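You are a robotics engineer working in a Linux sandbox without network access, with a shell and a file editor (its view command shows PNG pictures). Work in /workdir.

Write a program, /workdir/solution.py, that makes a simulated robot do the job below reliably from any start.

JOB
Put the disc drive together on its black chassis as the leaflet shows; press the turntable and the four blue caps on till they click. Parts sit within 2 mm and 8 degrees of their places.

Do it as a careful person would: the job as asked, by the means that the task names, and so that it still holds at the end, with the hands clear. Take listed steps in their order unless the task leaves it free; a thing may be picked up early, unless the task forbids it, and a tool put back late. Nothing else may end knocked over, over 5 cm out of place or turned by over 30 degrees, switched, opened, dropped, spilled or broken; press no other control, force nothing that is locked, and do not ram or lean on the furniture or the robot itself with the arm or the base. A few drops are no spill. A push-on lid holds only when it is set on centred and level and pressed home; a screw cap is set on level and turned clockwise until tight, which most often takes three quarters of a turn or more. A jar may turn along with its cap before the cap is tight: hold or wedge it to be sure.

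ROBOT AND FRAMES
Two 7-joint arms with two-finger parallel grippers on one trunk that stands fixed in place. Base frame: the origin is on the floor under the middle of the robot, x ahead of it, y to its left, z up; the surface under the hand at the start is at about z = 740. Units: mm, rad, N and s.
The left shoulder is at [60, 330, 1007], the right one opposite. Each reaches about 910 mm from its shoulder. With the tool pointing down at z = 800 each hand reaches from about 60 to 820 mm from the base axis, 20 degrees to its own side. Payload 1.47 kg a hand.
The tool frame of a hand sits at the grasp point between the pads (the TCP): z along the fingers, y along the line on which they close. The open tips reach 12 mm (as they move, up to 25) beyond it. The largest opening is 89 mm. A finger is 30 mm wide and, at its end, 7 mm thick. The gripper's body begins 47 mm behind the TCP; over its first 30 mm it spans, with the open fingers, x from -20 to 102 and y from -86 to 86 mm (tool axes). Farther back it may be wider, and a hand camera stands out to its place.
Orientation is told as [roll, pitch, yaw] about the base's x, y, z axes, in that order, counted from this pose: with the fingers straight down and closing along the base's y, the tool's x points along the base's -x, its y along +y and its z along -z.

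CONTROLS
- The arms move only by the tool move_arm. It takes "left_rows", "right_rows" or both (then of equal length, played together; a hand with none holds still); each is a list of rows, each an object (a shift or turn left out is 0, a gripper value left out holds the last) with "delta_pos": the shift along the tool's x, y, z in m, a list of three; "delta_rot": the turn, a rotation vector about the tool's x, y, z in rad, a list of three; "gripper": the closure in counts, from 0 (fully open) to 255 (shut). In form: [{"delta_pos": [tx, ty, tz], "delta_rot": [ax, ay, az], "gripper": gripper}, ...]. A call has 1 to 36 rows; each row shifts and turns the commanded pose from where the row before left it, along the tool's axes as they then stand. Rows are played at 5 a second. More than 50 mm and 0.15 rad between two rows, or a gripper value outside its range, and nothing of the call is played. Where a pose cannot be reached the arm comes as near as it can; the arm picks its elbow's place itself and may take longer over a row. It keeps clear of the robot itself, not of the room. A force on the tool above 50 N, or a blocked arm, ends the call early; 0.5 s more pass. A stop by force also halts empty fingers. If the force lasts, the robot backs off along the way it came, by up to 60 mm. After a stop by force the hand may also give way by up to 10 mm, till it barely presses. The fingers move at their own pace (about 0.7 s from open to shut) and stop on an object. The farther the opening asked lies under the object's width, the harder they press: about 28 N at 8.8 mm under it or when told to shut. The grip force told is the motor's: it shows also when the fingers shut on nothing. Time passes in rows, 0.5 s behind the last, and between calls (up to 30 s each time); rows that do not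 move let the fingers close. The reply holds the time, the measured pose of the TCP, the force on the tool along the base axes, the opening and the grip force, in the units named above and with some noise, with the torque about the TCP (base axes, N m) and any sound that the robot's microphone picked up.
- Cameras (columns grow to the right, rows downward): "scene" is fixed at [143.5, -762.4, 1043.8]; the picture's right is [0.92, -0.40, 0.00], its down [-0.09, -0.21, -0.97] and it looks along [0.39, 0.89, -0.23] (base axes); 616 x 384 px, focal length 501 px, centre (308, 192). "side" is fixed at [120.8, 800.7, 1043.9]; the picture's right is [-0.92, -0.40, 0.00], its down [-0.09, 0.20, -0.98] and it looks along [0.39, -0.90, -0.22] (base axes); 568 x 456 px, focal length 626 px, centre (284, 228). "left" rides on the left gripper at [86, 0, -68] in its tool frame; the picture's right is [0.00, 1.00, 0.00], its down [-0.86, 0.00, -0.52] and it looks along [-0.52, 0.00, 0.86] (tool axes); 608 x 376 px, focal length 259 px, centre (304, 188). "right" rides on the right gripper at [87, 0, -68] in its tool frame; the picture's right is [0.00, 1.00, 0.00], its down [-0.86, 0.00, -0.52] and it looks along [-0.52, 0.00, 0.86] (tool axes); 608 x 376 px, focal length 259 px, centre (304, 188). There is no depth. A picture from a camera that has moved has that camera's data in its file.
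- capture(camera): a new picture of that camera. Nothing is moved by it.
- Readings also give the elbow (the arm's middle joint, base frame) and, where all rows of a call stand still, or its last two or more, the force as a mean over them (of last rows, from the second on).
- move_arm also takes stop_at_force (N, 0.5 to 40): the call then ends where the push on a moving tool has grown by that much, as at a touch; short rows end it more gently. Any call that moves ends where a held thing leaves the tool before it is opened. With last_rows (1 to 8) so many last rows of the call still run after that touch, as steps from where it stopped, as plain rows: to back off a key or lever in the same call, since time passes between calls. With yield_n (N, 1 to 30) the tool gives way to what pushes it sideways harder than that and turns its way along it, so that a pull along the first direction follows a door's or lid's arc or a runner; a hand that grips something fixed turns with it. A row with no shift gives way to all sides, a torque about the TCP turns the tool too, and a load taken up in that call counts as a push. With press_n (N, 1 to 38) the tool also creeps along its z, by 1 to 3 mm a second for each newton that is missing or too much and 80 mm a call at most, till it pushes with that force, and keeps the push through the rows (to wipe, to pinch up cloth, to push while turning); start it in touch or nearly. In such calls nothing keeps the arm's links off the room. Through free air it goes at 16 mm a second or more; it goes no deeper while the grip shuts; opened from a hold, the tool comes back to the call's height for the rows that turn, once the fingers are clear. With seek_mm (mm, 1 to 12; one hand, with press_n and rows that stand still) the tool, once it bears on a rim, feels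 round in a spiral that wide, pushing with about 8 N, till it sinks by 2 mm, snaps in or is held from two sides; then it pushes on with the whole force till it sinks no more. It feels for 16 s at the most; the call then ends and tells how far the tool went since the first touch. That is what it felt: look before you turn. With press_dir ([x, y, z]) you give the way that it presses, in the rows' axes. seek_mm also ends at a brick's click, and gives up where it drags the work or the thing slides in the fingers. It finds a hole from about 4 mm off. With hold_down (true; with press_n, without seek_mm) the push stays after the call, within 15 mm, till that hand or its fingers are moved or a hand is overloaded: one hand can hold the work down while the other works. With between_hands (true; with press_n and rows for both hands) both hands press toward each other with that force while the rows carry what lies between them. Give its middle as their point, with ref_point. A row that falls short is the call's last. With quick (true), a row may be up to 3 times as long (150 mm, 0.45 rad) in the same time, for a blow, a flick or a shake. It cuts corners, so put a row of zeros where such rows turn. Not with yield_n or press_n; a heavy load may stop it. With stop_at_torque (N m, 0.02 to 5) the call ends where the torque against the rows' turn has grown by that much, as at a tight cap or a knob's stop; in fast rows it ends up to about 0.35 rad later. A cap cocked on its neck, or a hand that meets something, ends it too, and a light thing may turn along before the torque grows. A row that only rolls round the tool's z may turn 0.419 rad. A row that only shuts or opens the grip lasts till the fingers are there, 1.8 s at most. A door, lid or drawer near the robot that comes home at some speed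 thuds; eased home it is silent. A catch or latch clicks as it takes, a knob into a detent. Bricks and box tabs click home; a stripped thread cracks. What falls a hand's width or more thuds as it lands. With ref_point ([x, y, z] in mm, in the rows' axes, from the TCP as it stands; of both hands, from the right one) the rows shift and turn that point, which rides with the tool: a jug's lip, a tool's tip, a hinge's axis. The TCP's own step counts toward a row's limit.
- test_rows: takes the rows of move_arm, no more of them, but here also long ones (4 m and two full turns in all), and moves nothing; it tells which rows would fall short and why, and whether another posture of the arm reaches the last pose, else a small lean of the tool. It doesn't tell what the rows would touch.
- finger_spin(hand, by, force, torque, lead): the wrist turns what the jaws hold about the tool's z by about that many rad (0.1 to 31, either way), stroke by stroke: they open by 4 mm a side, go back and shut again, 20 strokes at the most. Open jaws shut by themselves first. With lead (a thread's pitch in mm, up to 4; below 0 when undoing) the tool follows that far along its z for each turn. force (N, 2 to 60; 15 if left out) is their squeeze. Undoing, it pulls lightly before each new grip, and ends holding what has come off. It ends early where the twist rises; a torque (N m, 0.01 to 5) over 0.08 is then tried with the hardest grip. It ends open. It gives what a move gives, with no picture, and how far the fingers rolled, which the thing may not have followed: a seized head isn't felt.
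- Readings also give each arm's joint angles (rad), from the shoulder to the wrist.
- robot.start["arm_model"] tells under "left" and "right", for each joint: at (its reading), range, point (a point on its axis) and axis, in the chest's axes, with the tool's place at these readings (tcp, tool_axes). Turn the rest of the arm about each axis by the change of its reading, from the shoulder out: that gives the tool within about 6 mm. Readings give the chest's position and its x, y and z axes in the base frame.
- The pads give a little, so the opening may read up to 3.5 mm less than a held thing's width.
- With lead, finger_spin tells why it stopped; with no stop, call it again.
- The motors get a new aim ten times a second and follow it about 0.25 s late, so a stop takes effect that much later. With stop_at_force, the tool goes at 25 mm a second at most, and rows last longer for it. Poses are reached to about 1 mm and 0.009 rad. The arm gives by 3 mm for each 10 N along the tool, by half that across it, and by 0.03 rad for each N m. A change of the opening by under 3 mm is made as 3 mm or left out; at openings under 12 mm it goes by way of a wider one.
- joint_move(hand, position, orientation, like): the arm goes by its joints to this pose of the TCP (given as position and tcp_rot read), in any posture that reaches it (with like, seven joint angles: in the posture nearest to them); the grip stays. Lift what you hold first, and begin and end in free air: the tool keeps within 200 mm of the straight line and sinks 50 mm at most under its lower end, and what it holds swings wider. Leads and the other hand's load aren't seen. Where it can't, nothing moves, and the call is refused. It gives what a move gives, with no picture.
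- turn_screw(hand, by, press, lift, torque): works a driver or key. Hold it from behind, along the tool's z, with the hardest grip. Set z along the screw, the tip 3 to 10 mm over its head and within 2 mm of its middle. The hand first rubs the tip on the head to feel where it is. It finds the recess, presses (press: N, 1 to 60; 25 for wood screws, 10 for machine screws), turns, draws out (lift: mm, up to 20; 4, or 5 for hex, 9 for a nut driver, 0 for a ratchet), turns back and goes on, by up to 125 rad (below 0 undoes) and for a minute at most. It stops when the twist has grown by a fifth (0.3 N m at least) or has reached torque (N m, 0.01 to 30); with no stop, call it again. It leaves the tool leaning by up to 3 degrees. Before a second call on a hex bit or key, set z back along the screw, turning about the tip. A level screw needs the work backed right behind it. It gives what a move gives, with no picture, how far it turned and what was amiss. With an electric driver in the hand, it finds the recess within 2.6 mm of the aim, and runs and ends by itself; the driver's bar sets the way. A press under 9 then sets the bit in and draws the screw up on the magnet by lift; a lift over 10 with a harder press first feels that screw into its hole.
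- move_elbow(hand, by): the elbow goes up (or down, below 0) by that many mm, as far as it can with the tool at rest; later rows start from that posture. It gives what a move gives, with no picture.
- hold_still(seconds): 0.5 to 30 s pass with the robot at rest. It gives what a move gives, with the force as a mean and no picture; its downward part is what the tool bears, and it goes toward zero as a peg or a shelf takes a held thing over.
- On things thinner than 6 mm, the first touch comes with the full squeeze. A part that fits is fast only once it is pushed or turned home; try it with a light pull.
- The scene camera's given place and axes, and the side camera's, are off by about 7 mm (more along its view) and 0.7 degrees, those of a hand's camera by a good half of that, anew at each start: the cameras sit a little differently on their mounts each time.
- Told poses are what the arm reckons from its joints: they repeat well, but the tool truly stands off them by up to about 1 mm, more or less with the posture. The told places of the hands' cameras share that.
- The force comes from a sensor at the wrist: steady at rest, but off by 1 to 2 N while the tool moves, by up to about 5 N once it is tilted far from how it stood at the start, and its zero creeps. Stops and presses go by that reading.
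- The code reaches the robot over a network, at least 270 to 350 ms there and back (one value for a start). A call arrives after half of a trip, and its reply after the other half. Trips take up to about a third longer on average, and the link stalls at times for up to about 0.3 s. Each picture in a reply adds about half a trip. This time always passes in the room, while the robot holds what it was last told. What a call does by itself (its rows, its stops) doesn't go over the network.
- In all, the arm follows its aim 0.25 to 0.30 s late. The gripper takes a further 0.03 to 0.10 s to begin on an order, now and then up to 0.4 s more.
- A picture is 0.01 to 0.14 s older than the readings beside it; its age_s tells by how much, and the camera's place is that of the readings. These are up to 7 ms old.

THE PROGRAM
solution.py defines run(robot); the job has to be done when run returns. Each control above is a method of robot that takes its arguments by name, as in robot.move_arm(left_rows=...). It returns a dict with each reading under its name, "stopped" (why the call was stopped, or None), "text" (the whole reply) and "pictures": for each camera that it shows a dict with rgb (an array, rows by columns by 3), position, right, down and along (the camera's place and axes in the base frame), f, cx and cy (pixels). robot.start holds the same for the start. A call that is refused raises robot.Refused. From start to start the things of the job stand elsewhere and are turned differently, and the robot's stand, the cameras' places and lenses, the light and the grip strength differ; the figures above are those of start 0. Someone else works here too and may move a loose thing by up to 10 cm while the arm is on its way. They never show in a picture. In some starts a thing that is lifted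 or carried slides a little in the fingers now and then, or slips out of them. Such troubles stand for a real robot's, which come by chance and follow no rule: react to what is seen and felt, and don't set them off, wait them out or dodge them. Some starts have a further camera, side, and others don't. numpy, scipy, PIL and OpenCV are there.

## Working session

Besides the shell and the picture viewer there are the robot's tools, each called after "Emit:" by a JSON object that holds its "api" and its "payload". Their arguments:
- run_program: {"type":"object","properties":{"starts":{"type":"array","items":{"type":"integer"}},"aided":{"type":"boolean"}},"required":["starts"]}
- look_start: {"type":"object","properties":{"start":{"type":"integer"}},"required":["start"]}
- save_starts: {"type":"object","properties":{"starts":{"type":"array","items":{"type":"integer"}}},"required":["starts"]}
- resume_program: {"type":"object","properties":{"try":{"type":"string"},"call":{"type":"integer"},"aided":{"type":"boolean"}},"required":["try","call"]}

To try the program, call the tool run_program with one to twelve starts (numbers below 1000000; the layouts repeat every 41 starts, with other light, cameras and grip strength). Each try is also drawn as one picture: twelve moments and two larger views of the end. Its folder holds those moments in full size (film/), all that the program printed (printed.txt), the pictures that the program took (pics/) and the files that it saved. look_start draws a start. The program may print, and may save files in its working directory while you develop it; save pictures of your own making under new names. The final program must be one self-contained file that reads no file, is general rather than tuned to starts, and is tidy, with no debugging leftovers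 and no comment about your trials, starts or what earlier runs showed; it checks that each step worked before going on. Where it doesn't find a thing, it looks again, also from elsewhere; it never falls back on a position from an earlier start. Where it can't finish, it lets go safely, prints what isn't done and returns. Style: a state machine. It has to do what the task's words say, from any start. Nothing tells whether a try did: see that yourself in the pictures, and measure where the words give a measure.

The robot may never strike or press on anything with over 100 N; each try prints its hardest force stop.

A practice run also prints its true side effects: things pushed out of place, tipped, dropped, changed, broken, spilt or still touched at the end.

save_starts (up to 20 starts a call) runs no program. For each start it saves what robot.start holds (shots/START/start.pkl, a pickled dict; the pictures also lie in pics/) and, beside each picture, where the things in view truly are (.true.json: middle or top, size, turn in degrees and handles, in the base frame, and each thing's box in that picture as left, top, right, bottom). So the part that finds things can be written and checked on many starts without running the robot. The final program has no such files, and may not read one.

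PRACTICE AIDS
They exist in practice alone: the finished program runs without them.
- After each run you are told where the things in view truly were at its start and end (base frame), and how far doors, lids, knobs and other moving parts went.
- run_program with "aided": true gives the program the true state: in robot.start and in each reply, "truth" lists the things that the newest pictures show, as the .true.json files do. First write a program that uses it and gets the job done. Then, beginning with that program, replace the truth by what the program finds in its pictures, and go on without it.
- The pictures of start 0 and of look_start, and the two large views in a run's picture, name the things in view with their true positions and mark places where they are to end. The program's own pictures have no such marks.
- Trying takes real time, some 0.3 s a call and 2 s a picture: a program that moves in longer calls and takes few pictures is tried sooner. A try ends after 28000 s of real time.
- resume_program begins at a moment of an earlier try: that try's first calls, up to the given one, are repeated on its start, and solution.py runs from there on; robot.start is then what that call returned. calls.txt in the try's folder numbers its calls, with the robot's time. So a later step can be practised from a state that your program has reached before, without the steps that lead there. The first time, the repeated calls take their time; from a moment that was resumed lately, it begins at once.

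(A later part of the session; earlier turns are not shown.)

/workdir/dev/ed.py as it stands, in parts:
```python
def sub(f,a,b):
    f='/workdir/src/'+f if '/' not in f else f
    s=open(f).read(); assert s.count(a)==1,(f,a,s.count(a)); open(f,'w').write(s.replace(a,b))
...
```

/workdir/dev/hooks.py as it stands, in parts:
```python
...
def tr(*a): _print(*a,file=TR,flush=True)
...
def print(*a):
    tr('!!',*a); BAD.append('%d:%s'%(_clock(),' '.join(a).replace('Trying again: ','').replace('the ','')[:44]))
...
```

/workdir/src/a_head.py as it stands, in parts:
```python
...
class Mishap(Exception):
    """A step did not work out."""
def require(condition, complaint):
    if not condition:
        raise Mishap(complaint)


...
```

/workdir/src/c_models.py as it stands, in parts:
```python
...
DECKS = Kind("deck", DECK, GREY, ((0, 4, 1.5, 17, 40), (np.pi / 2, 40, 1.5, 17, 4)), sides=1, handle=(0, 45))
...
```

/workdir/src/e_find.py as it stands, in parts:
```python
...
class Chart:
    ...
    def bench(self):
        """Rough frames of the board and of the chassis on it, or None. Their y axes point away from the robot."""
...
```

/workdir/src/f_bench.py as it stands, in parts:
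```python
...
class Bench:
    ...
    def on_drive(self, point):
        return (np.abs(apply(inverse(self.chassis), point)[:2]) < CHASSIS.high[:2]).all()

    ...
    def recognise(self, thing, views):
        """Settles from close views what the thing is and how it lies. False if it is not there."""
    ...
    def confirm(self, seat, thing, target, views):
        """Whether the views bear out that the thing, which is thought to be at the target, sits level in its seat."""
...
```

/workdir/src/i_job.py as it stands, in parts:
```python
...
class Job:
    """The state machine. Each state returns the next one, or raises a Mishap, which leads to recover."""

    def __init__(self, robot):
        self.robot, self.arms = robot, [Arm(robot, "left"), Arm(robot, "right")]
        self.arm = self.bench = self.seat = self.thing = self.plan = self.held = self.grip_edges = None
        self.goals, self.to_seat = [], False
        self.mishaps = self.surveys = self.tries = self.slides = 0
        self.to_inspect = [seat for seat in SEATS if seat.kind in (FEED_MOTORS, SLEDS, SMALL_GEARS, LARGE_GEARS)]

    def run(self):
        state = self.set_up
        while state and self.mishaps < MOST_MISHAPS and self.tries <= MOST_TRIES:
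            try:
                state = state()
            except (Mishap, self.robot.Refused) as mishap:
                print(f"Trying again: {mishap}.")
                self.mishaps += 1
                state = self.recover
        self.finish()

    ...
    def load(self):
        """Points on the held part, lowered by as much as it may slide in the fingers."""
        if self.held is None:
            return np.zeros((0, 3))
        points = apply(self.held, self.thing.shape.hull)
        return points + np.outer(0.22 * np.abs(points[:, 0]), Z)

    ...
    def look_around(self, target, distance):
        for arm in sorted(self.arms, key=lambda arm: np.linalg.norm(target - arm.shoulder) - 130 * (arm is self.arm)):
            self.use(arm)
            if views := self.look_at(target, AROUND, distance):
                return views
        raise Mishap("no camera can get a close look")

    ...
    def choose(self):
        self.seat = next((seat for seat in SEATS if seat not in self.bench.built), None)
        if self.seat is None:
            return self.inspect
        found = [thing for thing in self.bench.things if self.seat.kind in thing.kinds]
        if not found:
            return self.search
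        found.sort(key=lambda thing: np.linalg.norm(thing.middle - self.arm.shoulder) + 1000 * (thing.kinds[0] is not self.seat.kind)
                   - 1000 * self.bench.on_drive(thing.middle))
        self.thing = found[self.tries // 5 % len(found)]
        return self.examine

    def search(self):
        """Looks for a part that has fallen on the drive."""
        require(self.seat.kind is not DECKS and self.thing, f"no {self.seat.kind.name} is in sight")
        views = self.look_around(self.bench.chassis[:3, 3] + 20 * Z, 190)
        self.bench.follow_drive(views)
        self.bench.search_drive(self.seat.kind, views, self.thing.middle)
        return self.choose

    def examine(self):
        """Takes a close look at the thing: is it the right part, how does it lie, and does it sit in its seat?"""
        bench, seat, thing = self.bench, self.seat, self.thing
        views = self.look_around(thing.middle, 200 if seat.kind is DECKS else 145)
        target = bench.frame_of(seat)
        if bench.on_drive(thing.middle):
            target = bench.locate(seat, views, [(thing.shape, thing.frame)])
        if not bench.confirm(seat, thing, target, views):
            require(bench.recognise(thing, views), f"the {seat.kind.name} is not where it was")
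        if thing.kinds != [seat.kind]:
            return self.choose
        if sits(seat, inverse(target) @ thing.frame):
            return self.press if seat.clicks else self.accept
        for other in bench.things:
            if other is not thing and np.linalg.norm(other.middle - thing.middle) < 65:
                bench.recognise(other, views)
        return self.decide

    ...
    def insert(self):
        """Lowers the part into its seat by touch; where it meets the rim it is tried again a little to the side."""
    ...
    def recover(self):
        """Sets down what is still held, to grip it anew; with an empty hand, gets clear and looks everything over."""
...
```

```bash
cd /workdir; cat dev/hooks.py dev/fake.py dev/build.py dev/ed.py dev/tr.sh dev/lib.py
```

```text
# ================= practice hooks
import pickle, time, traceback
np.set_printoptions(linewidth=200, suppress=True, precision=1)
LOG=[]; STATE={'name':'','last':None,'calls':0}; TR=open('trace.txt','w'); BAD=[]
def tr(*a): _print(*a,file=TR,flush=True)
from builtins import print as _print
def print(*a):
    tr('!!',*a); BAD.append('%d:%s'%(_clock(),' '.join(a).replace('Trying again: ','').replace('the ','')[:44]))
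def _clock(): return max(a.reply['clock'] for a in STATE['job'].arms)
NAMES={'rubber damper':DAMPERS,'steel deck':DECKS,'spindle motor':SPINDLE_MOTORS,'feed motor':FEED_MOTORS,'laser sled':SLEDS,'small gear':SMALL_GEARS,'large gear':LARGE_GEARS,'turntable':TURNTABLES,'retaining cap':CAPS}
def _wrap(cls,name,f):
    old=getattr(cls,name); setattr(cls,name,lambda self,*a,**k:f(old,self,*a,**k))
def _true(m,views=None):
    T=[t for v in views for t in v.truth or []] if views else STATE['last'] or []
    T=[t for t in T if t['name'] in NAMES]
    if not T: return ''
    t=min(T,key=lambda t:np.linalg.norm(t['centre']-m)); return 'TRUE %s d%s tilt %s'%(NAMES[t['name']].name,t['centre']-m,t.get('tilt'))
def _snap(job):
    b=job.bench
    if not b: return {}
    return dict(seat=SEATS.index(job.seat) if job.seat else None,held=job.held,thing=job.thing and ([k.name for k in job.thing.kinds],job.thing.frame),chassis=b.chassis,board=b.board,built={SEATS.index(s):f for s,f in b.built.items()},things=[([k.name for k in t.kinds],t.frame) for t in b.things])
def _look(old,arm):
    r=arm.robot.capture(camera=arm.name); p=r['pictures'][arm.name]; v=arm.view_of(p); arm.tool=v.tool
    v.truth=STATE['last']=r.get('truth')
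    LOG.append(dict(state=STATE['name'],arm=arm.name,pic={**p,'rgb':cv2.imencode('.png',p['rgb'])[1]},tool=v.tool,aim=arm.aim,mount=arm.mount,balance=arm.balance,opening=arm.opening,truth=v.truth,clock=arm.reply['clock'],joints=arm.joints,**_snap(STATE['job'])))
    return v
_wrap(Arm,'look',_look)
def _play(old,arm,f,o=None,**k):
    ok=old(arm,f,o,**k); r=arm.reply; heard=r['text'].partition('heard')[2][:30].replace('\n',' '); miss=difference(arm.tool,f[-1])[:3]
    st=r['stopped'] or ''
    if heard or np.linalg.norm(miss)>4 and not(k and 'force on the tool changed' in st) or st and not k or np.abs(arm.force).max()>7:
        tr('    mv',arm.name[0],'t%.0f'%r['clock'],k or '','at',arm.tool[:3,3],'miss',miss,'F',arm.force,'w',arm.opening,st[:80],heard)
    return ok
_wrap(Arm,'play',_play)
def _follow(old,arm,g):
    f=arm.way(g); r=arm.robot.test_rows(**{f"{arm.name}_rows": arm.rows(f[::-(len(f)//CALL_ROWS+1)][::-1])}); ok='every row is in reach' in r
    if not ok: tr('    cannot',arm.name[0],g[-1][:3,3],'q',arm.joints,r['text'].partition('short:')[2][:150].replace('\n',' '))
    return ok
_wrap(Arm,'can_follow',_follow)
def _elbow(old,arm):
    q,t=arm.joints,arm.tool; old(arm); tr('    elbow',arm.name[0],q,'->',arm.joints,'tool',(arm.tool-t)[:3,3])
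_wrap(Arm,'raise_elbow',_elbow)
def _state(name):
    def f(old,job):
        STATE['name']=name; STATE['job']=job; s=job.seat; c=time.process_time()
        if name not in('choose','accept','decide'): tr('%s[%s]'%(name,s.kind.name if s else ''),'t%.0f'%_clock(),'#%d'%len(LOG))
        r=old(job)
        if name=='decide':
            p=job.plan; g=p.grasp.tool; tr('  plan',p.arm.name,'SEAT' if job.to_seat else 'RELAY','cost %.1f w%d lean %.0f'%(p.cost,p.grasp.width,np.degrees(np.arctan2(-g[2,0],-g[2,2]))),'world lean %.0f'%np.degrees(np.arcsin(-(p.start@g)[2,0])),'at',inverse(g)[:3,3])
        if time.process_time()-c>12: tr('  cpu %.0f'%(time.process_time()-c))
        return r
    return f
for _n in 'set_up calibrate survey choose search examine decide pick insert set_down press accept inspect recover finish'.split(): _wrap(Job,_n,_state(_n))
def _recognise(old,b,thing,views):
    ok=old(b,thing,views); k=thing.kinds[0]; B=b.solids(thing)
    tr('  rec' if thing is STATE['job'].thing else '   nb',k.name,ok,thing.middle,'tilt %.0f'%np.degrees(tilt_of(thing.frame)),'e%.2f p%.2f'%(edge_score(k.shape,thing.frame,views,B),paint_score(k,thing.frame,views,B)),_true(thing.middle,views)); return ok
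_wrap(Bench,'recognise',_recognise)
def _stock(old,b,views):
    old(b,views); T={(t['name'],tuple(t['centre'])):t for v in views for t in v.truth or [] if t['name'] in NAMES}.values()
    tr('  stock',len(b.things),'+',len(b.built),'chassis',b.chassis[:3,3])
    for th in b.things:
        t=min(T,key=lambda t:np.linalg.norm(t['centre']-th.middle),default=None)
        if t and (NAMES[t['name']] is not th.kinds[0] or np.linalg.norm(t['centre']-th.middle)>7): tr('    odd',[k.name for k in th.kinds],th.middle,_true(th.middle,views))
    for t in T:
        if all(np.linalg.norm(t['centre']-apply(f,s.middle))>12 for s,f in b.solids()): tr('    missed',t['name'],t['centre'],t.get('tilt'))
_wrap(Bench,'take_stock',_stock)
def _like(old,o,v):
    x=old(o,v); tr('    like %.2f'%x); return x
_wrap(Outline,'likeness',_like)
_fs=fit_score
def fit_score(k,f,v,b):
    x=_fs(k,f,v,b)
    if STATE['name']=='pick': tr('    pre %.2f'%x,(f-STATE['job'].plan.start)[:3,3])
    return x
_fl=fit_large
def fit_large(shape,g,*a):
    s,f=_fl(shape,g,*a)
    if shape is not DECK and (s<.45 or np.linalg.norm((f-g[0])[:2,3])>2.5): tr('    large %.2f'%s,'board' if shape is BOARD else '',(f-g[0])[:3,3])
    return s,f
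def _confirm(old,b,seat,thing,target,views):
    ok=old(b,seat,thing,target,views); STATE['quiet']=ok
    if ok: k=seat.kind; B=b.solids(thing); o=inverse(target)@thing.frame; tr('  confirmed',k.name,o[:3,3],'e%.2f p%.2f'%(edge_score(k.shape,thing.frame,views,B),paint_score(k,thing.frame,views,B)),_true(thing.middle,views))
    return ok
_wrap(Bench,'confirm',_confirm)
_sits=sits
def sits(seat,o):
    x=_sits(seat,o)
    if np.linalg.norm(o[:2,3])<15 and (not x or seat.kind is DECKS): tr('  sits',x,o[:3,3],'tilt %.1f'%np.degrees(tilt_of(o)),'yaw %.1f'%np.degrees(bearing(o[:3,0])) if seat.kind.sides else '')
    return x
def _move(old,arm,*g,**k):
    ok=old(arm,*g,**k)
    if k.get('stop_at_force') and STATE['name']!='pick' or STATE['name']=='pick' and k.get('stop_at_force') and not ok: tr('    down left',(arm.tool-g[-1])[:3,3],'stop' if not ok else '')
    return ok
_wrap(Arm,'move',_move)
#EXTRA
_run=run
def run(robot):
    t=time.time()
    try: _run(robot)
    except Exception: tr(traceback.format_exc()); _print(traceback.format_exc()[-400:])
    finally: pickle.dump(LOG,open('log.pkl','wb')); _print('|'.join(BAD[:8]+['..']*(len(BAD)>9)+BAD[8:][-1:]),'real',round(time.time()-t),'cpu',round(time.process_time()))
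"""Crude stand-in robot for smoke tests of the logic: python fake.py layout [trouble-rate] [seed]"""
import sys,os,json,glob,pickle
os.environ['OMP_NUM_THREADS']=os.environ['OPENBLAS_NUM_THREADS']='1'
s=int(sys.argv[1]); RATE=float(sys.argv[2]) if len(sys.argv)>2 else 0; SEED=int(sys.argv[3]) if len(sys.argv)>3 else 0
os.makedirs(f'/tmp/fake{s}',exist_ok=True); os.chdir(f'/tmp/fake{s}')
exec(compile(open('/workdir/solution.py').read(),'/workdir/solution.py','exec'))
lib=open('/workdir/dev/lib.py').read(); exec(lib[lib.index('import json'):lib.index('def raw_proj')]); exec(lib[lib.index('BOARDS='):lib.index('def log_of')])
rng=np.random.default_rng(SEED)
COL={GREEN:(89,128,96),WOOD:(190,165,122),ORANGE:(220,130,55),GOLD:(200,172,72),BLUE:(60,88,140),RED:(170,62,52),LIGHT:(165,165,165),DARK:(50,50,50)}
class Fake:
    class Refused(Exception): pass
    def __init__(f):
        f.start=pickle.load(open(f'/workdir/shots/{s}/start.pkl','rb')); b=BOARDS[s]; f.clock=0
        f.board=pose((*b,748),turn(-Z*np.pi/2)); f.chassis=shifted(f.board,(40,0,0)); f.leaf=f.board@pose((0,215,-8),turn(X*LEAFLET_SLOPE))
        f.parts=[dict(k=NAMES[t['name']],name=t['name'],F=true_frame(t,b),seat=None,click=False) for t in truth_of(s) if t['name'] in NAMES]
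        for k,n in [(DAMPERS,4),(CAPS,4)]+[(k,1) for k in NAMES.values()]:
            while sum(p['k'] is k for p in f.parts)<n: f.parts.append(dict(k=k,name=[a for a in NAMES if NAMES[a] is k][0],F=f.board@pose((rng.uniform(-330,-200),rng.uniform(-140,0),0)),seat=None,click=False))
        f.H={h:dict(T=pose(f.start[h+'_position'],tool_axes(0)),w=88.8,held=None,F=np.zeros(3),q=f.start[h+'_joint angles']) for h in('left','right')}
        for H in f.H.values(): H['C']=H['T']
        f.arms={h:Arm(f,h) for h in f.H}; f.ground=Relief(np.full(MAP_SIZE,740.),[(BOARD,f.board)])
    def seatF(f,seat): return (f.chassis if seat.base is CHASSIS else next((p['F'] for p in f.parts if p['k'].shape is seat.base),np.eye(4)))@pose(seat.place)
    def render(f,cam,fo,w,h):
        eye=cam[:3,3]; u=lattice(np.arange(h),np.arange(w))[:,::-1]; rays=(np.c_[(u-[w/2-.5,h/2-.5])/fo,np.ones(len(u))]@cam[:3,:3].T).reshape(h,w,3)
        D=np.where(rays[...,2]<0,(740-eye[2])/np.minimum(rays[...,2],-1e-6),1e9); P=eye+rays*D[...,None]; im=np.where(((P[...,0]>325)&(P[...,0]<1150))[...,None],COL[WOOD],(70,70,72)).astype('f4')
        S=[(BOARD,f.board,GREEN),(LEAFLET,f.leaf,LIGHT),(CHASSIS,f.chassis,DARK)]+[(p['k'].shape,p['F'],LIGHT) for p in f.parts]
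        for H in f.H.values():
            t=tip_reach(H['w']); S.append((Shape(*[Box(30,7.3,t-45,t,at=(0,a*(H['w']/2+4.1))) for a in(-1,1)]),H['T'],DARK))
        for sh,F,c in S:
            I=inverse(F)
            for so in sh.solids:
                L=apply(inverse(cam)@F,lattice(*zip(so.low,so.high)))
                if L[:,2].max()<0: continue
                px=L[:,:2]/L[:,2:]*fo+[w/2,h/2]; (x0,y0),(x1,y1)=np.clip([px.min(0)-2,px.max(0)+2],0,[w,h]).astype(int) if L[:,2].min()>0 else ((0,0),(w,h))
                if x1<=x0 or y1<=y0: continue
                r=rays[y0:y1,x0:x1].reshape(-1,3)@I[:3,:3].T; e=apply(I,eye); d=so.entry(e,e+r); hit=(d<D[y0:y1,x0:x1].ravel())&(d>0)
                p=e+r[hit]*d[hit,None]; g=np.minimum(p-so.low,so.high-p)
                n=np.eye(3)[g.argmin(1)]*-np.sign(r[hit]) if isinstance(so,Box) else np.where(g[:,2:]<.13,Z*-np.sign(r[hit]),unit((p-so.at)*[1,1,0]))
                col=COL[(DARK if sh is CHASSIS and isinstance(so,Box) else so.paint[0]) if so.paint else (LIGHT if sh is CHASSIS else DARK if sh is BOARD and so is not sh.solids[0] else c)]
                yy,xx=np.unravel_index(np.flatnonzero(hit),(y1-y0,x1-x0)); D[yy+y0,xx+x0]=d[hit]
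                shade=.72+.28*(n@F[:3,:3].T@[.35,.25,1])
                if sh is not BOARD: shade=shade*(1+.12*np.sin(so.high[2]*2))
                im[yy+y0,xx+x0]=np.array(col)*shade[:,None]
            for m in sh.pieces:
                if isinstance(m,Marks):
                    L=apply(inverse(cam)@F,np.vstack([m.lines[0]+a*m.lines[1] for a in(-.4,0,.4)])); px=np.rint(L[:,:2]/np.maximum(L[:,2:],1)*fo+[w/2-.5,h/2-.5]).astype(int); ok=(px>=0).all(1)&(px<[w,h]).all(1); px,L=px[ok],L[ok]; px=px[L[:,2]<D[px[:,1],px[:,0]]+.8]; im[px[:,1],px[:,0]]*=.8
        return np.uint8(np.clip(cv2.GaussianBlur(im,(0,0),.6)+rng.normal(0,2,im.shape),0,255))
    def capture(f,camera):
        p=dict(f.start['pictures'][camera]); f.clock+=.5
        cam=f.H[camera]['T']@MOUNT if camera in f.H else pose(p['position'],camera_axes(p))
        p.update(rgb=f.render(cam,p['f'],*p['rgb'].shape[1::-1]),position=cam[:3,3],right=cam[:3,0],down=cam[:3,1],along=cam[:3,2])
        return dict(pictures={camera:p},truth=[dict(name=q['name'],centre=apply(q['F'],q['k'].shape.middle).round(1),tilt=round(np.degrees(tilt_of(q['F'])))) for q in f.parts])
    def reply(f,stopped=None,text=''):
        r=dict(stopped=stopped,text=text,clock=f.clock)
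        for h,H in f.H.items():
            a=f.arms[h]; q=np.r_[0,0,0,2,0,1,a.roll_at(H['T'])]
            r.update({h+'_position':H['T'][:3,3],h+'_tcp_rot':Rotation.from_matrix(H['T'][:3,:3]@tool_axes(0).T).as_euler('xyz'),h+'_grip_width':H['w'],h+'_wrist_force':H['F'],h+'_joint angles':q})
        return r
    def test_rows(f,**k): return {'every row is in reach':1,'text':''}
    def move_elbow(f,hand,by): return f.reply()
    def floor(f,p):
        """how far the part may still sink"""
        for seat in SEATS:
            o=inverse(f.seatF(seat))@p['F']
            if seat.kind is p['k'] and np.linalg.norm(o[:2,3])<5 and tilt_of(o)<.3 and not any(q['seat'] is seat for q in f.parts):
                return (o[2,3]-2*seat.clicks,seat) if np.linalg.norm(o[:2,3])<1 or o[2,3]<seat.mouth-1.5 else (o[2,3]-seat.mouth,None)
        R=f.ground if not f.over(p) else Relief(f.ground.heights,[(CHASSIS,f.chassis)]+[(q['k'].shape,q['F']) for q in f.parts if q['seat']])
        P=apply(p['F'],p['k'].shape.hull); return (P[:,2]-R.heights[R.cells(P)]).min(),None
    def over(f,p): return np.linalg.norm((p['F']-f.chassis)[:2,3])<110
    def settle(f,p):
        d,seat=f.floor(p); F=p['F']; m=apply(F,p['k'].shape.middle)
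        if seat: p['F']=shifted(spun(f.seatF(seat),bearing((inverse(f.seatF(seat))@F)[:3,0])),Z*2*seat.clicks); p['seat']=seat; return
        t=tilt_of(F); R=tipped_to(F[:3,2]).T@F[:3,:3] if t<.7 else tipped_to(unit(F[:3,2]*[1,1,0]))@tipped_to(F[:3,2]).T@F[:3,:3]
        p['F']=pose(m-R@p['k'].shape.middle+Z*40,R); p['F']=shifted(p['F'],-Z*f.floor(p)[0])
    def move_arm(f,stop_at_force=None,**k):
        (h,rows),=k.items(); H=f.H[h[:-5]]; text=''; assert 1<=len(rows)<=36
        for r in rows:
            assert np.linalg.norm(r['delta_pos'])<=.05 and np.linalg.norm(r['delta_rot'])<=.15,r
            f.clock+=.2; old=H['T']; H['C']=H['C']@pose(np.multiply(r['delta_pos'],1e3),turn(r['delta_rot'])); H['T']=H['C']; H['F']=np.zeros(3); p=H['held']
            if p:
                p['F']=H['T']@H['rel']
                if stop_at_force and (d:=f.floor(p)[0])<0:
                    H['C']=H['T']=shifted(H['T'],-Z*d); p['F']=H['T']@H['rel']; return f.reply('the force on the tool changed')
                if np.linalg.norm((H['T']-old)[:2,3])>20 and rng.random()<RATE:
                    if rng.random()<.5: tr('**slip'); H['rel']=pose((0,0,25))@pose((0,0,3),turn(Y*.22))@pose((0,0,-25))@H['rel']
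                    else: tr('**drop'); H['held']=None; p['F']=nudged(p['F'],np.r_[0,0,0,rng.normal(0,.6*(p['k'] is not DECKS),3)]); f.settle(p); H['C']=H['T']; return f.reply('the held thing left the tool')
            elif H['w']<1:
                tip=apply(H['T'],lattice((-13,0,13),[0],[tip_reach(0)]))
                for q in f.parts:
                    top=apply(q['F'],Z*q['k'].shape.high[2]); d=(top[2]-tip[np.linalg.norm((tip-top)[:,:2],axis=1)<8,2]).max(initial=0)
                    if q['seat'] and q['seat'].clicks and d>0:
                        H['T']=shifted(H['T'],Z*d); H['F']=Z*1.8*d
                        if d>14 and not q['click']: q['click']=True; q['F']=shifted(q['F'],-2*Z); text='heard: snap'
            if 'gripper' in r:
                w=88.8-.349*r['gripper']
                if p and w>H['w']+1: H['held']=None; f.settle(p)
                elif p: continue
                elif w<H['w']-3:
                    for q in f.parts:
                        m=apply(inverse(H['T'])@q['F'],(*q['k'].handle,q['k'].shape.middle[2])); W=[x[1] for x in q['k'].holds if abs(x[1]-w-9)<1.2 or w<1 and x[1]<9]
                        if W and abs(m[0])<20 and abs(m[1])<4 and 5<m[2]<40:
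                            H['held']=q; q['seat']=None; H['rel']=pose((0,-m[1],0))@inverse(H['T'])@q['F']; w=W[0]-.4; break
                H['w']=max(w,0)
        if RATE and STATE['name']=='pick' and H['held'] is None and H['T'][2,3]>790 and rng.random()<RATE:
            m=STATE['job'].thing.middle; q=min(f.parts,key=lambda q:np.linalg.norm(q['F'][:3,3]-m)); G=shifted(q['F'],np.r_[rng.uniform(-60,60,2),0])
            if q['k'] is not DECKS and not f.over(dict(F=G)) and G[0,3]>340 and all(np.linalg.norm((G-o['F'])[:2,3])>(100 if o['k'] is DECKS else 35) for o in f.parts): tr('**moved'); q['F']=G; f.settle(q)
        f.clock+=.8; return f.reply(None,text)
F=Fake(); F.start['pictures']={h:F.capture(h)['pictures'][h] for h in('left','right','scene')}
import cProfile,pstats
if os.environ.get("PROF"): cProfile.run("run(F)","prof"); pstats.Stats("prof").sort_stats("cumtime").print_stats(45)
else: run(F)
_print(s,'clock',round(F.clock),'undone',[p['k'].name for p in F.parts if not p['seat'] or p['seat'].clicks and not p['click']])
import glob,sys
s='\n'.join(open(f).read().rstrip('\n')+'\n\n' for f in sorted(glob.glob('/workdir/src/*.py'))).rstrip('\n')+'\n'
if sys.argv[1:]!=['final']:
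    s='import os; os.environ["OMP_NUM_THREADS"]=os.environ["OPENBLAS_NUM_THREADS"]="1"; import cv2; cv2.setNumThreads(1)\n'+s
    s+=open('/workdir/dev/hooks.py').read().replace('#EXTRA','\n'.join(open('/workdir/dev/'+f).read() for f in sys.argv[1:]))
open('/workdir/solution.py','w').write(s); exec(compile(s,'s','exec'),{'__name__':'__main__'}); print(s.count('\n'),'lines')
def sub(f,a,b):
    f='/workdir/src/'+f if '/' not in f else f
    s=open(f).read(); assert s.count(a)==1,(f,a,s.count(a)); open(f,'w').write(s.replace(a,b))
def between(f,a,b,new):
    f='/workdir/src/'+f if '/' not in f else f
    s=open(f).read(); assert s.count(a)==1,(f,a,s.count(a)); i=s.index(a); j=s.index(b,i+1) if b else len(s); open(f,'w').write(s[:i]+new+s[j:])
# usage: tr.sh run from to  (times)
awk -v a=${2:-0} -v b=${3:-99999} '/^[a-z_]+\[/{for(i=1;i<=NF;i++) if($i~/^t[0-9]+$/) t=substr($i,2)+0} t>=a&&t<=b' runs/$1/trace.txt | sed -E 's/ +/ /g; s/\[ /[/g; s/ \]/]/g; s/stopped in row [0-9]+ \([a-z ]+\): //; s/\.([] ])/\1/g' | cut -c1-${W:-150}
import glob,pickle,sys
for _f in sorted(glob.glob('/workdir/src/*.py')): exec(compile(open(_f).read(),_f,'exec'))
np.set_printoptions(linewidth=200,suppress=True,precision=2)
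def draw(view,items,scale=3,box=None):
    im=cv2.resize(view.rgb.clip(0,255).astype('u1'),None,fx=scale,fy=scale,interpolation=cv2.INTER_CUBIC); pts=[]
    for it in items:
        o=Outline(view,*it); pts.append(o.pixels)
        for u in (o.pixels+.5)*scale: cv2.circle(im,tuple(np.int32(u)),1 if scale>3 else 0,(255,0,255),-1)
    if box:
        p=np.vstack(pts); c=(p.min(0)+p.max(0))/2*scale if len(p) else np.array([304,188])*scale; w,h=box
        im=cv2.copyMakeBorder(im,h,h,w,w,0); x,y=np.int32(c)+[w//2,h//2]; im=im[y:y+h,x:x+w]
    return im
def sheet(ims,cols,out='/tmp/a.png'):
    ims=list(ims)
    while len(ims)%cols: ims.append(ims[0]*0)
    cv2.imwrite(out,np.vstack([np.hstack(ims[i:i+cols]) for i in range(0,len(ims),cols)])[...,::-1])
import json
def truth_of(s):
    seen={}
    for f in glob.glob(f'/workdir/shots/{s}/pics/*.true.json'):
        for t in json.load(open(f))['things']: seen[t['name'],tuple(t['centre'])]=t
    return list(seen.values())
def board_of(s):
    for t in truth_of(s):
        if 'board' in t['name']: return np.array(t['centre'][:2])
    for t in truth_of(s):
        if 'chassis' in t['name']: return np.array(t['centre'][:2])-[40,0]
def raw_proj(p,P):
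    q=(np.asarray(P,float)-p['position'])@np.array([p['right'],p['down'],p['along']]).T
    return (q[...,:2]/np.maximum(q[...,2:],1)*p['f']+[p['cx']-.5,p['cy']-.5]).astype('f4')
NAMES={'rubber damper':DAMPERS,'steel deck':DECKS,'spindle motor':SPINDLE_MOTORS,'feed motor':FEED_MOTORS,'laser sled':SLEDS,'small gear':SMALL_GEARS,'large gear':LARGE_GEARS,'turntable':TURNTABLES,'retaining cap':CAPS}
BOARDS=pickle.load(open('/workdir/dev/boards.pkl','rb'))
def true_frame(t,b):
    k=NAMES[t['name']]; c=np.array(t['centre'],float); d=c[:2]-b; o=np.abs(d)-[155,350]
    out=np.r_[np.sign(d)*(np.arange(2)==o.argmax()),0]
    if k is DECKS and o.max()<0: out=unit(np.r_[d-[50,200],0])
    R=turn(np.cross(Z,out)*np.radians(t.get('tilt',0)))@turn(Z*(np.radians(t['yaw']) if k.sides else 0))
    return pose(c-R@[0,0,t['size'][2]/2],R)
def log_of(run): return pickle.load(open(f'/workdir/runs/{run}/log.pkl','rb'))
def pic_of(e): return {**e['pic'],'rgb':cv2.imdecode(e['pic']['rgb'],1)}
def view_of(e): return View(pic_of(e),e['balance'],e['tool'],e['mount'],e['opening'])
KN={k.name:k for k in NAMES.values()}
def bench_of(e,chart=None):
    B=Bench.__new__(Bench); B.board,B.chassis=e['board'],e['chassis']; B.built={SEATS[s]:f for s,f in e['built'].items()}
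    B.things=[Thing([KN[k] for k in K],f) for K,f in e['things']]; B.ground=Relief(np.full(MAP_SIZE,740.),[(BOARD,levelled(B.board))]); return B
def groups(L,state):
    out=[]
    for i,e in enumerate(L):
        if e['state']==state:
            if out and out[-1][-1]==i-1 and (state=='survey' and len(out[-1])<12 or state!='survey' and len(out[-1])<3): out[-1].append(i)
            else: out.append([i])
    return out
def truths(E): return [t for t in {(t['name'],tuple(t['centre'])):t for e in E for t in e['truth'] or []}.values() if t['name'] in NAMES]
```

```bash
cd /workdir; cat > /tmp/e.py <<'E'
import sys; sys.path.insert(0,'/workdir/dev')
from ed import *
sub('i_job.py','''        self.goals, self.to_seat = [], False
''','''        self.goals, self.to_seat, self.vacant = [], False, []
''')
sub('i_job.py','''"""The state machine. Each state returns the next one, or raises a Mishap, which leads to recover."""''',
'''"""The state machine. Each state returns the next one; one that fails leads to recover."""''')
sub('i_job.py','''            except (Mishap, self.robot.Refused) as mishap:
''','''            except (Mishap, self.robot.Refused, ValueError, LookupError) as mishap:
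''')
sub('i_job.py','''        found = [thing for thing in self.bench.things if self.seat.kind in thing.kinds]
''','''        found = [thing for thing in self.bench.things if self.seat.kind in thing.kinds
                 and all(np.linalg.norm(thing.middle - place) > 12 for place in self.vacant)]
''')
sub('i_job.py','''        require(self.seat.kind is not DECKS and self.thing, f"no {self.seat.kind.name} is in sight")
''','''        self.vacant.clear()
        require(self.seat.kind is not DECKS and self.thing, f"no {self.seat.kind.name} is in sight")
''')
sub('i_job.py','''        views = self.look_around(thing.middle, 200 if seat.kind is DECKS else 145)
''','''        place = thing.middle
        views = self.look_around(place, (200 if seat.kind is DECKS else 145) + 12 * (self.mishaps % 3))
''')
sub('i_job.py','''        if bench.on_drive(thing.middle):
            target =''','''        if bench.on_drive(place):
            target =''')
sub('i_job.py','''        if not bench.confirm(seat, thing, target, views):
            require(bench.recognise(thing, views), f"the {seat.kind.name} is not where it was")
''','''        if not (bench.confirm(seat, thing, target, views) or bench.recognise(thing, views)):
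            self.vacant.append(place)
            raise Mishap(f"the {seat.kind.name} is not where it was")
''')
sub('i_job.py','''        self.tries = self.slides = 0
        for arm''','''        self.tries, self.slides, self.vacant = 0, 0, []
        for arm''')
sub('/workdir/dev/hooks.py','''def print(*a):
''','''def print(*a):
    import sys
    if sys.exc_info()[0] not in (None,Mishap): tr(traceback.format_exc()); BAD.append('EXC')
''')
E
python /tmp/e.py; python dev/build.py; grep -n "325" dev/fake.py | head -2 | cut -c1-80; python - <<'E'
import pickle,numpy as np
b=pickle.load(open('/workdir/dev/boards.pkl','rb')); print(min(v[0] for v in (b.values() if isinstance(b,dict) else b)))
E
python - <<'E'
import json
t=json.load(open('/workdir/shots/11/pics/000_scene.true.json'))
print([ (x['name'],x['centre'],x['size']) for x in t['things'] if x['name'] not in ('rubber damper','retaining cap')], [k for k in t if k!='things'])
E
```

```text
1688 lines
24:        D=np.where(rays[...,2]<0,(740-eye[2])/np.minimum(rays[...,2],-1e-6),1
491.0
[('steel deck', [515.0, 208.0, 765.0], [128.0, 98.0, 20.0]), ('spindle motor', [659.0, -161.0, 752.0], [24.0, 24.0, 25.0]), ('feed motor', [501.0, -379.0, 757.0], [16.0, 16.0, 19.0]), ('small gear', [383.0, -373.0, 754.0], [17.0, 17.0, 13.0]), ('large gear', [331.0, -351.0, 752.0], [24.0, 24.0, 13.0]), ('laser sled', [331.0, -193.0, 753.0], [26.0, 36.0, 17.0]), ('turntable', [515.0, 64.0, 754.0], [30.0, 30.0, 12.0]), ('green antistatic board', [491.0, -50.0, 747.0], [700.0, 310.0, 15.0])] ['time_s']
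```

View /workdir/shots/11/pics/000_right.png

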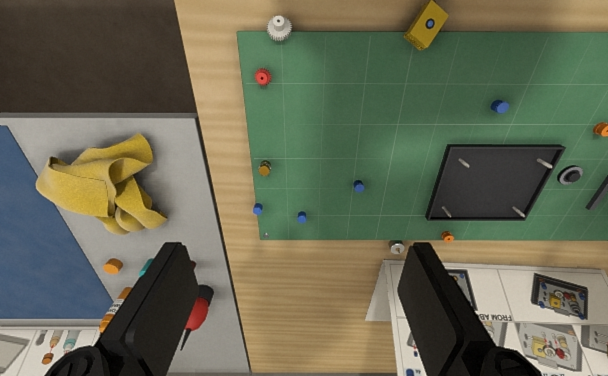

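```bash
cd /workdir; sed -i 's/P\[...,0\]>325/P[...,0]>200/' dev/fake.py; (timeout 560 python dev/fake.py 11 0.04 1 > /tmp/f11.txt 2>&1 &) ; timeout 560 python dev/fake.py 5 0.05 3 > /tmp/f5.txt 2>&1; sleep 3; cat /tmp/f11.txt /tmp/f5.txt | cut -c1-600; grep -n -A3 -E '\*\*|!!' /tmp/fake11/trace.txt | cut -c1-140 | tail -60
```

```text
100:damper slid in fingers.|313:deck slid in fingers.|806:held thing left tool.|870:cap is not where it was.|1009:The drive is assembled. real 202 cpu 201
5 clock 1009 undone []
24:**drop
25-    mv l t141  at [448.2 172.2 809.4] miss [-114.8  175.9   -6. ] F [0. 0. 0.] w 14.6 the held thing left the tool 
26:!! Trying again: the held thing left the tool.
27-recover[damper] t141 #34
28-survey[damper] t146 #34
29-  stock 14 + 1 chassis [530.8 -50.  749.1]
--
68:**drop
69-    mv l t331  at [498.1 -96.6 815.2] miss [0. 0. 0.] F [0. 0. 0.] w 14.6 the held thing left the tool 
70:!! Trying again: the held thing left the tool.
71-recover[damper] t331 #76
72-survey[damper] t335 #76
73-  stock 11 + 3 chassis [530.8 -49.9 749.2]
```

```bash
cd /workdir; pgrep -af fake; tail -32 /tmp/fake11/trace.txt | cut -c1-150; sed -n 26,45p /tmp/fake11/trace.txt | cut -c1-150
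```

```text
3917 timeout 560 python dev/fake.py 11 0.04 1
search[damper] t384 #91
  cpu 27
examine[damper] t394 #94
  rec damper True [ 571.9 -104.9  759.7] tilt 0 e0.72 p0.85 TRUE damper d[ 0.1 -0.1 -1.5] tilt 0
  plan right SEAT cost 2.0 w15 lean -0 world lean -0 at [12.   0.  26.5]
pick[damper] t402 #97
    pre 0.99 [-0.   0.1 -0. ]
insert[damper] t413 #99
    like 0.82
    down left [-0.  -0.   3.5] stop
examine[damper] t427 #100
  confirmed damper [ 0.  -0.1  0.2] e0.59 p0.46 TRUE damper d[-0.1 -0.1 -1.5] tilt 0
examine[deck] t434 #103
  rec deck True [514.8 207.9 766.3] tilt 5 e0.49 p0.80 TRUE deck d[ 0.2  0.1 -1.3] tilt 5
  plan left SEAT cost 0.2 w4 lean -0 world lean -5 at [ 0.  45.  30.7]
pick[deck] t449 #106
    pre 0.68 [-0.1  0.4 -0.2]
insert[deck] t459 #108
    like 0.98
    down left [-0.  -0.   3.9] stop
examine[deck] t471 #109
  rec deck True [530.9 -50.2 775.4] tilt 0 e0.50 p0.51 TRUE deck d[ 0.1  0.2 -1.4] tilt 0
  sits True [0.  0.1 0. ] tilt 0.1 yaw 0.2
examine[spindle motor] t478 #112
  rec spindle motor True [ 658.5 -161.   752.3] tilt 0 e0.61 p0.87 TRUE spindle motor d[ 0.5  0.  -0.5] tilt 0
  plan right SEAT cost 3.1 w24 lean -20 world lean -20 at [-12.6   0.   33.5]
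pick[spindle motor] t492 #115
    pre 0.87 [-0.4  0.2 -0. ]
**moved
!! Trying again: the fingers missed the spindle motor.
recover[spindle motor] t499 #116
survey[spindle motor] t504 #116
!! Trying again: the held thing left the tool.
recover[damper] t141 #34
survey[damper] t146 #34
  stock 14 + 1 chassis [530.8 -50.  749.1]
  cpu 42
examine[damper] t188 #46
  rec damper True [445.  68. 754.] tilt 0 e0.61 p0.72 TRUE damper d[0.  0.  0.2] tilt 0
  plan right SEAT cost 1.1 w15 lean -0 world lean 0 at [12.  0. 28.]
pick[damper] t196 #49
    pre 0.91 [-0.6 -0.9 -0. ]
insert[damper] t206 #51
    like 0.99
    down left [-0.   0.  25.2] stop
    like 0.99
    down left [-0.   0.   2.2] stop
examine[damper] t224 #53
  confirmed damper [0. 0. 0.] e0.72 p0.87 TRUE damper d[ 0.1 -0.  -1.6] tilt 0
examine[damper] t232 #56
  rec damper True [631. -83. 754.] tilt 0 e0.60 p0.77 TRUE damper d[ 0.  -0.   0.2] tilt 0
  plan right SEAT cost 1.1 w15 lean -0 world lean 0 at [-12.   0.  28.]
```

```bash
cd /workdir; pkill -f fake.py
```

```text
(no output)
```

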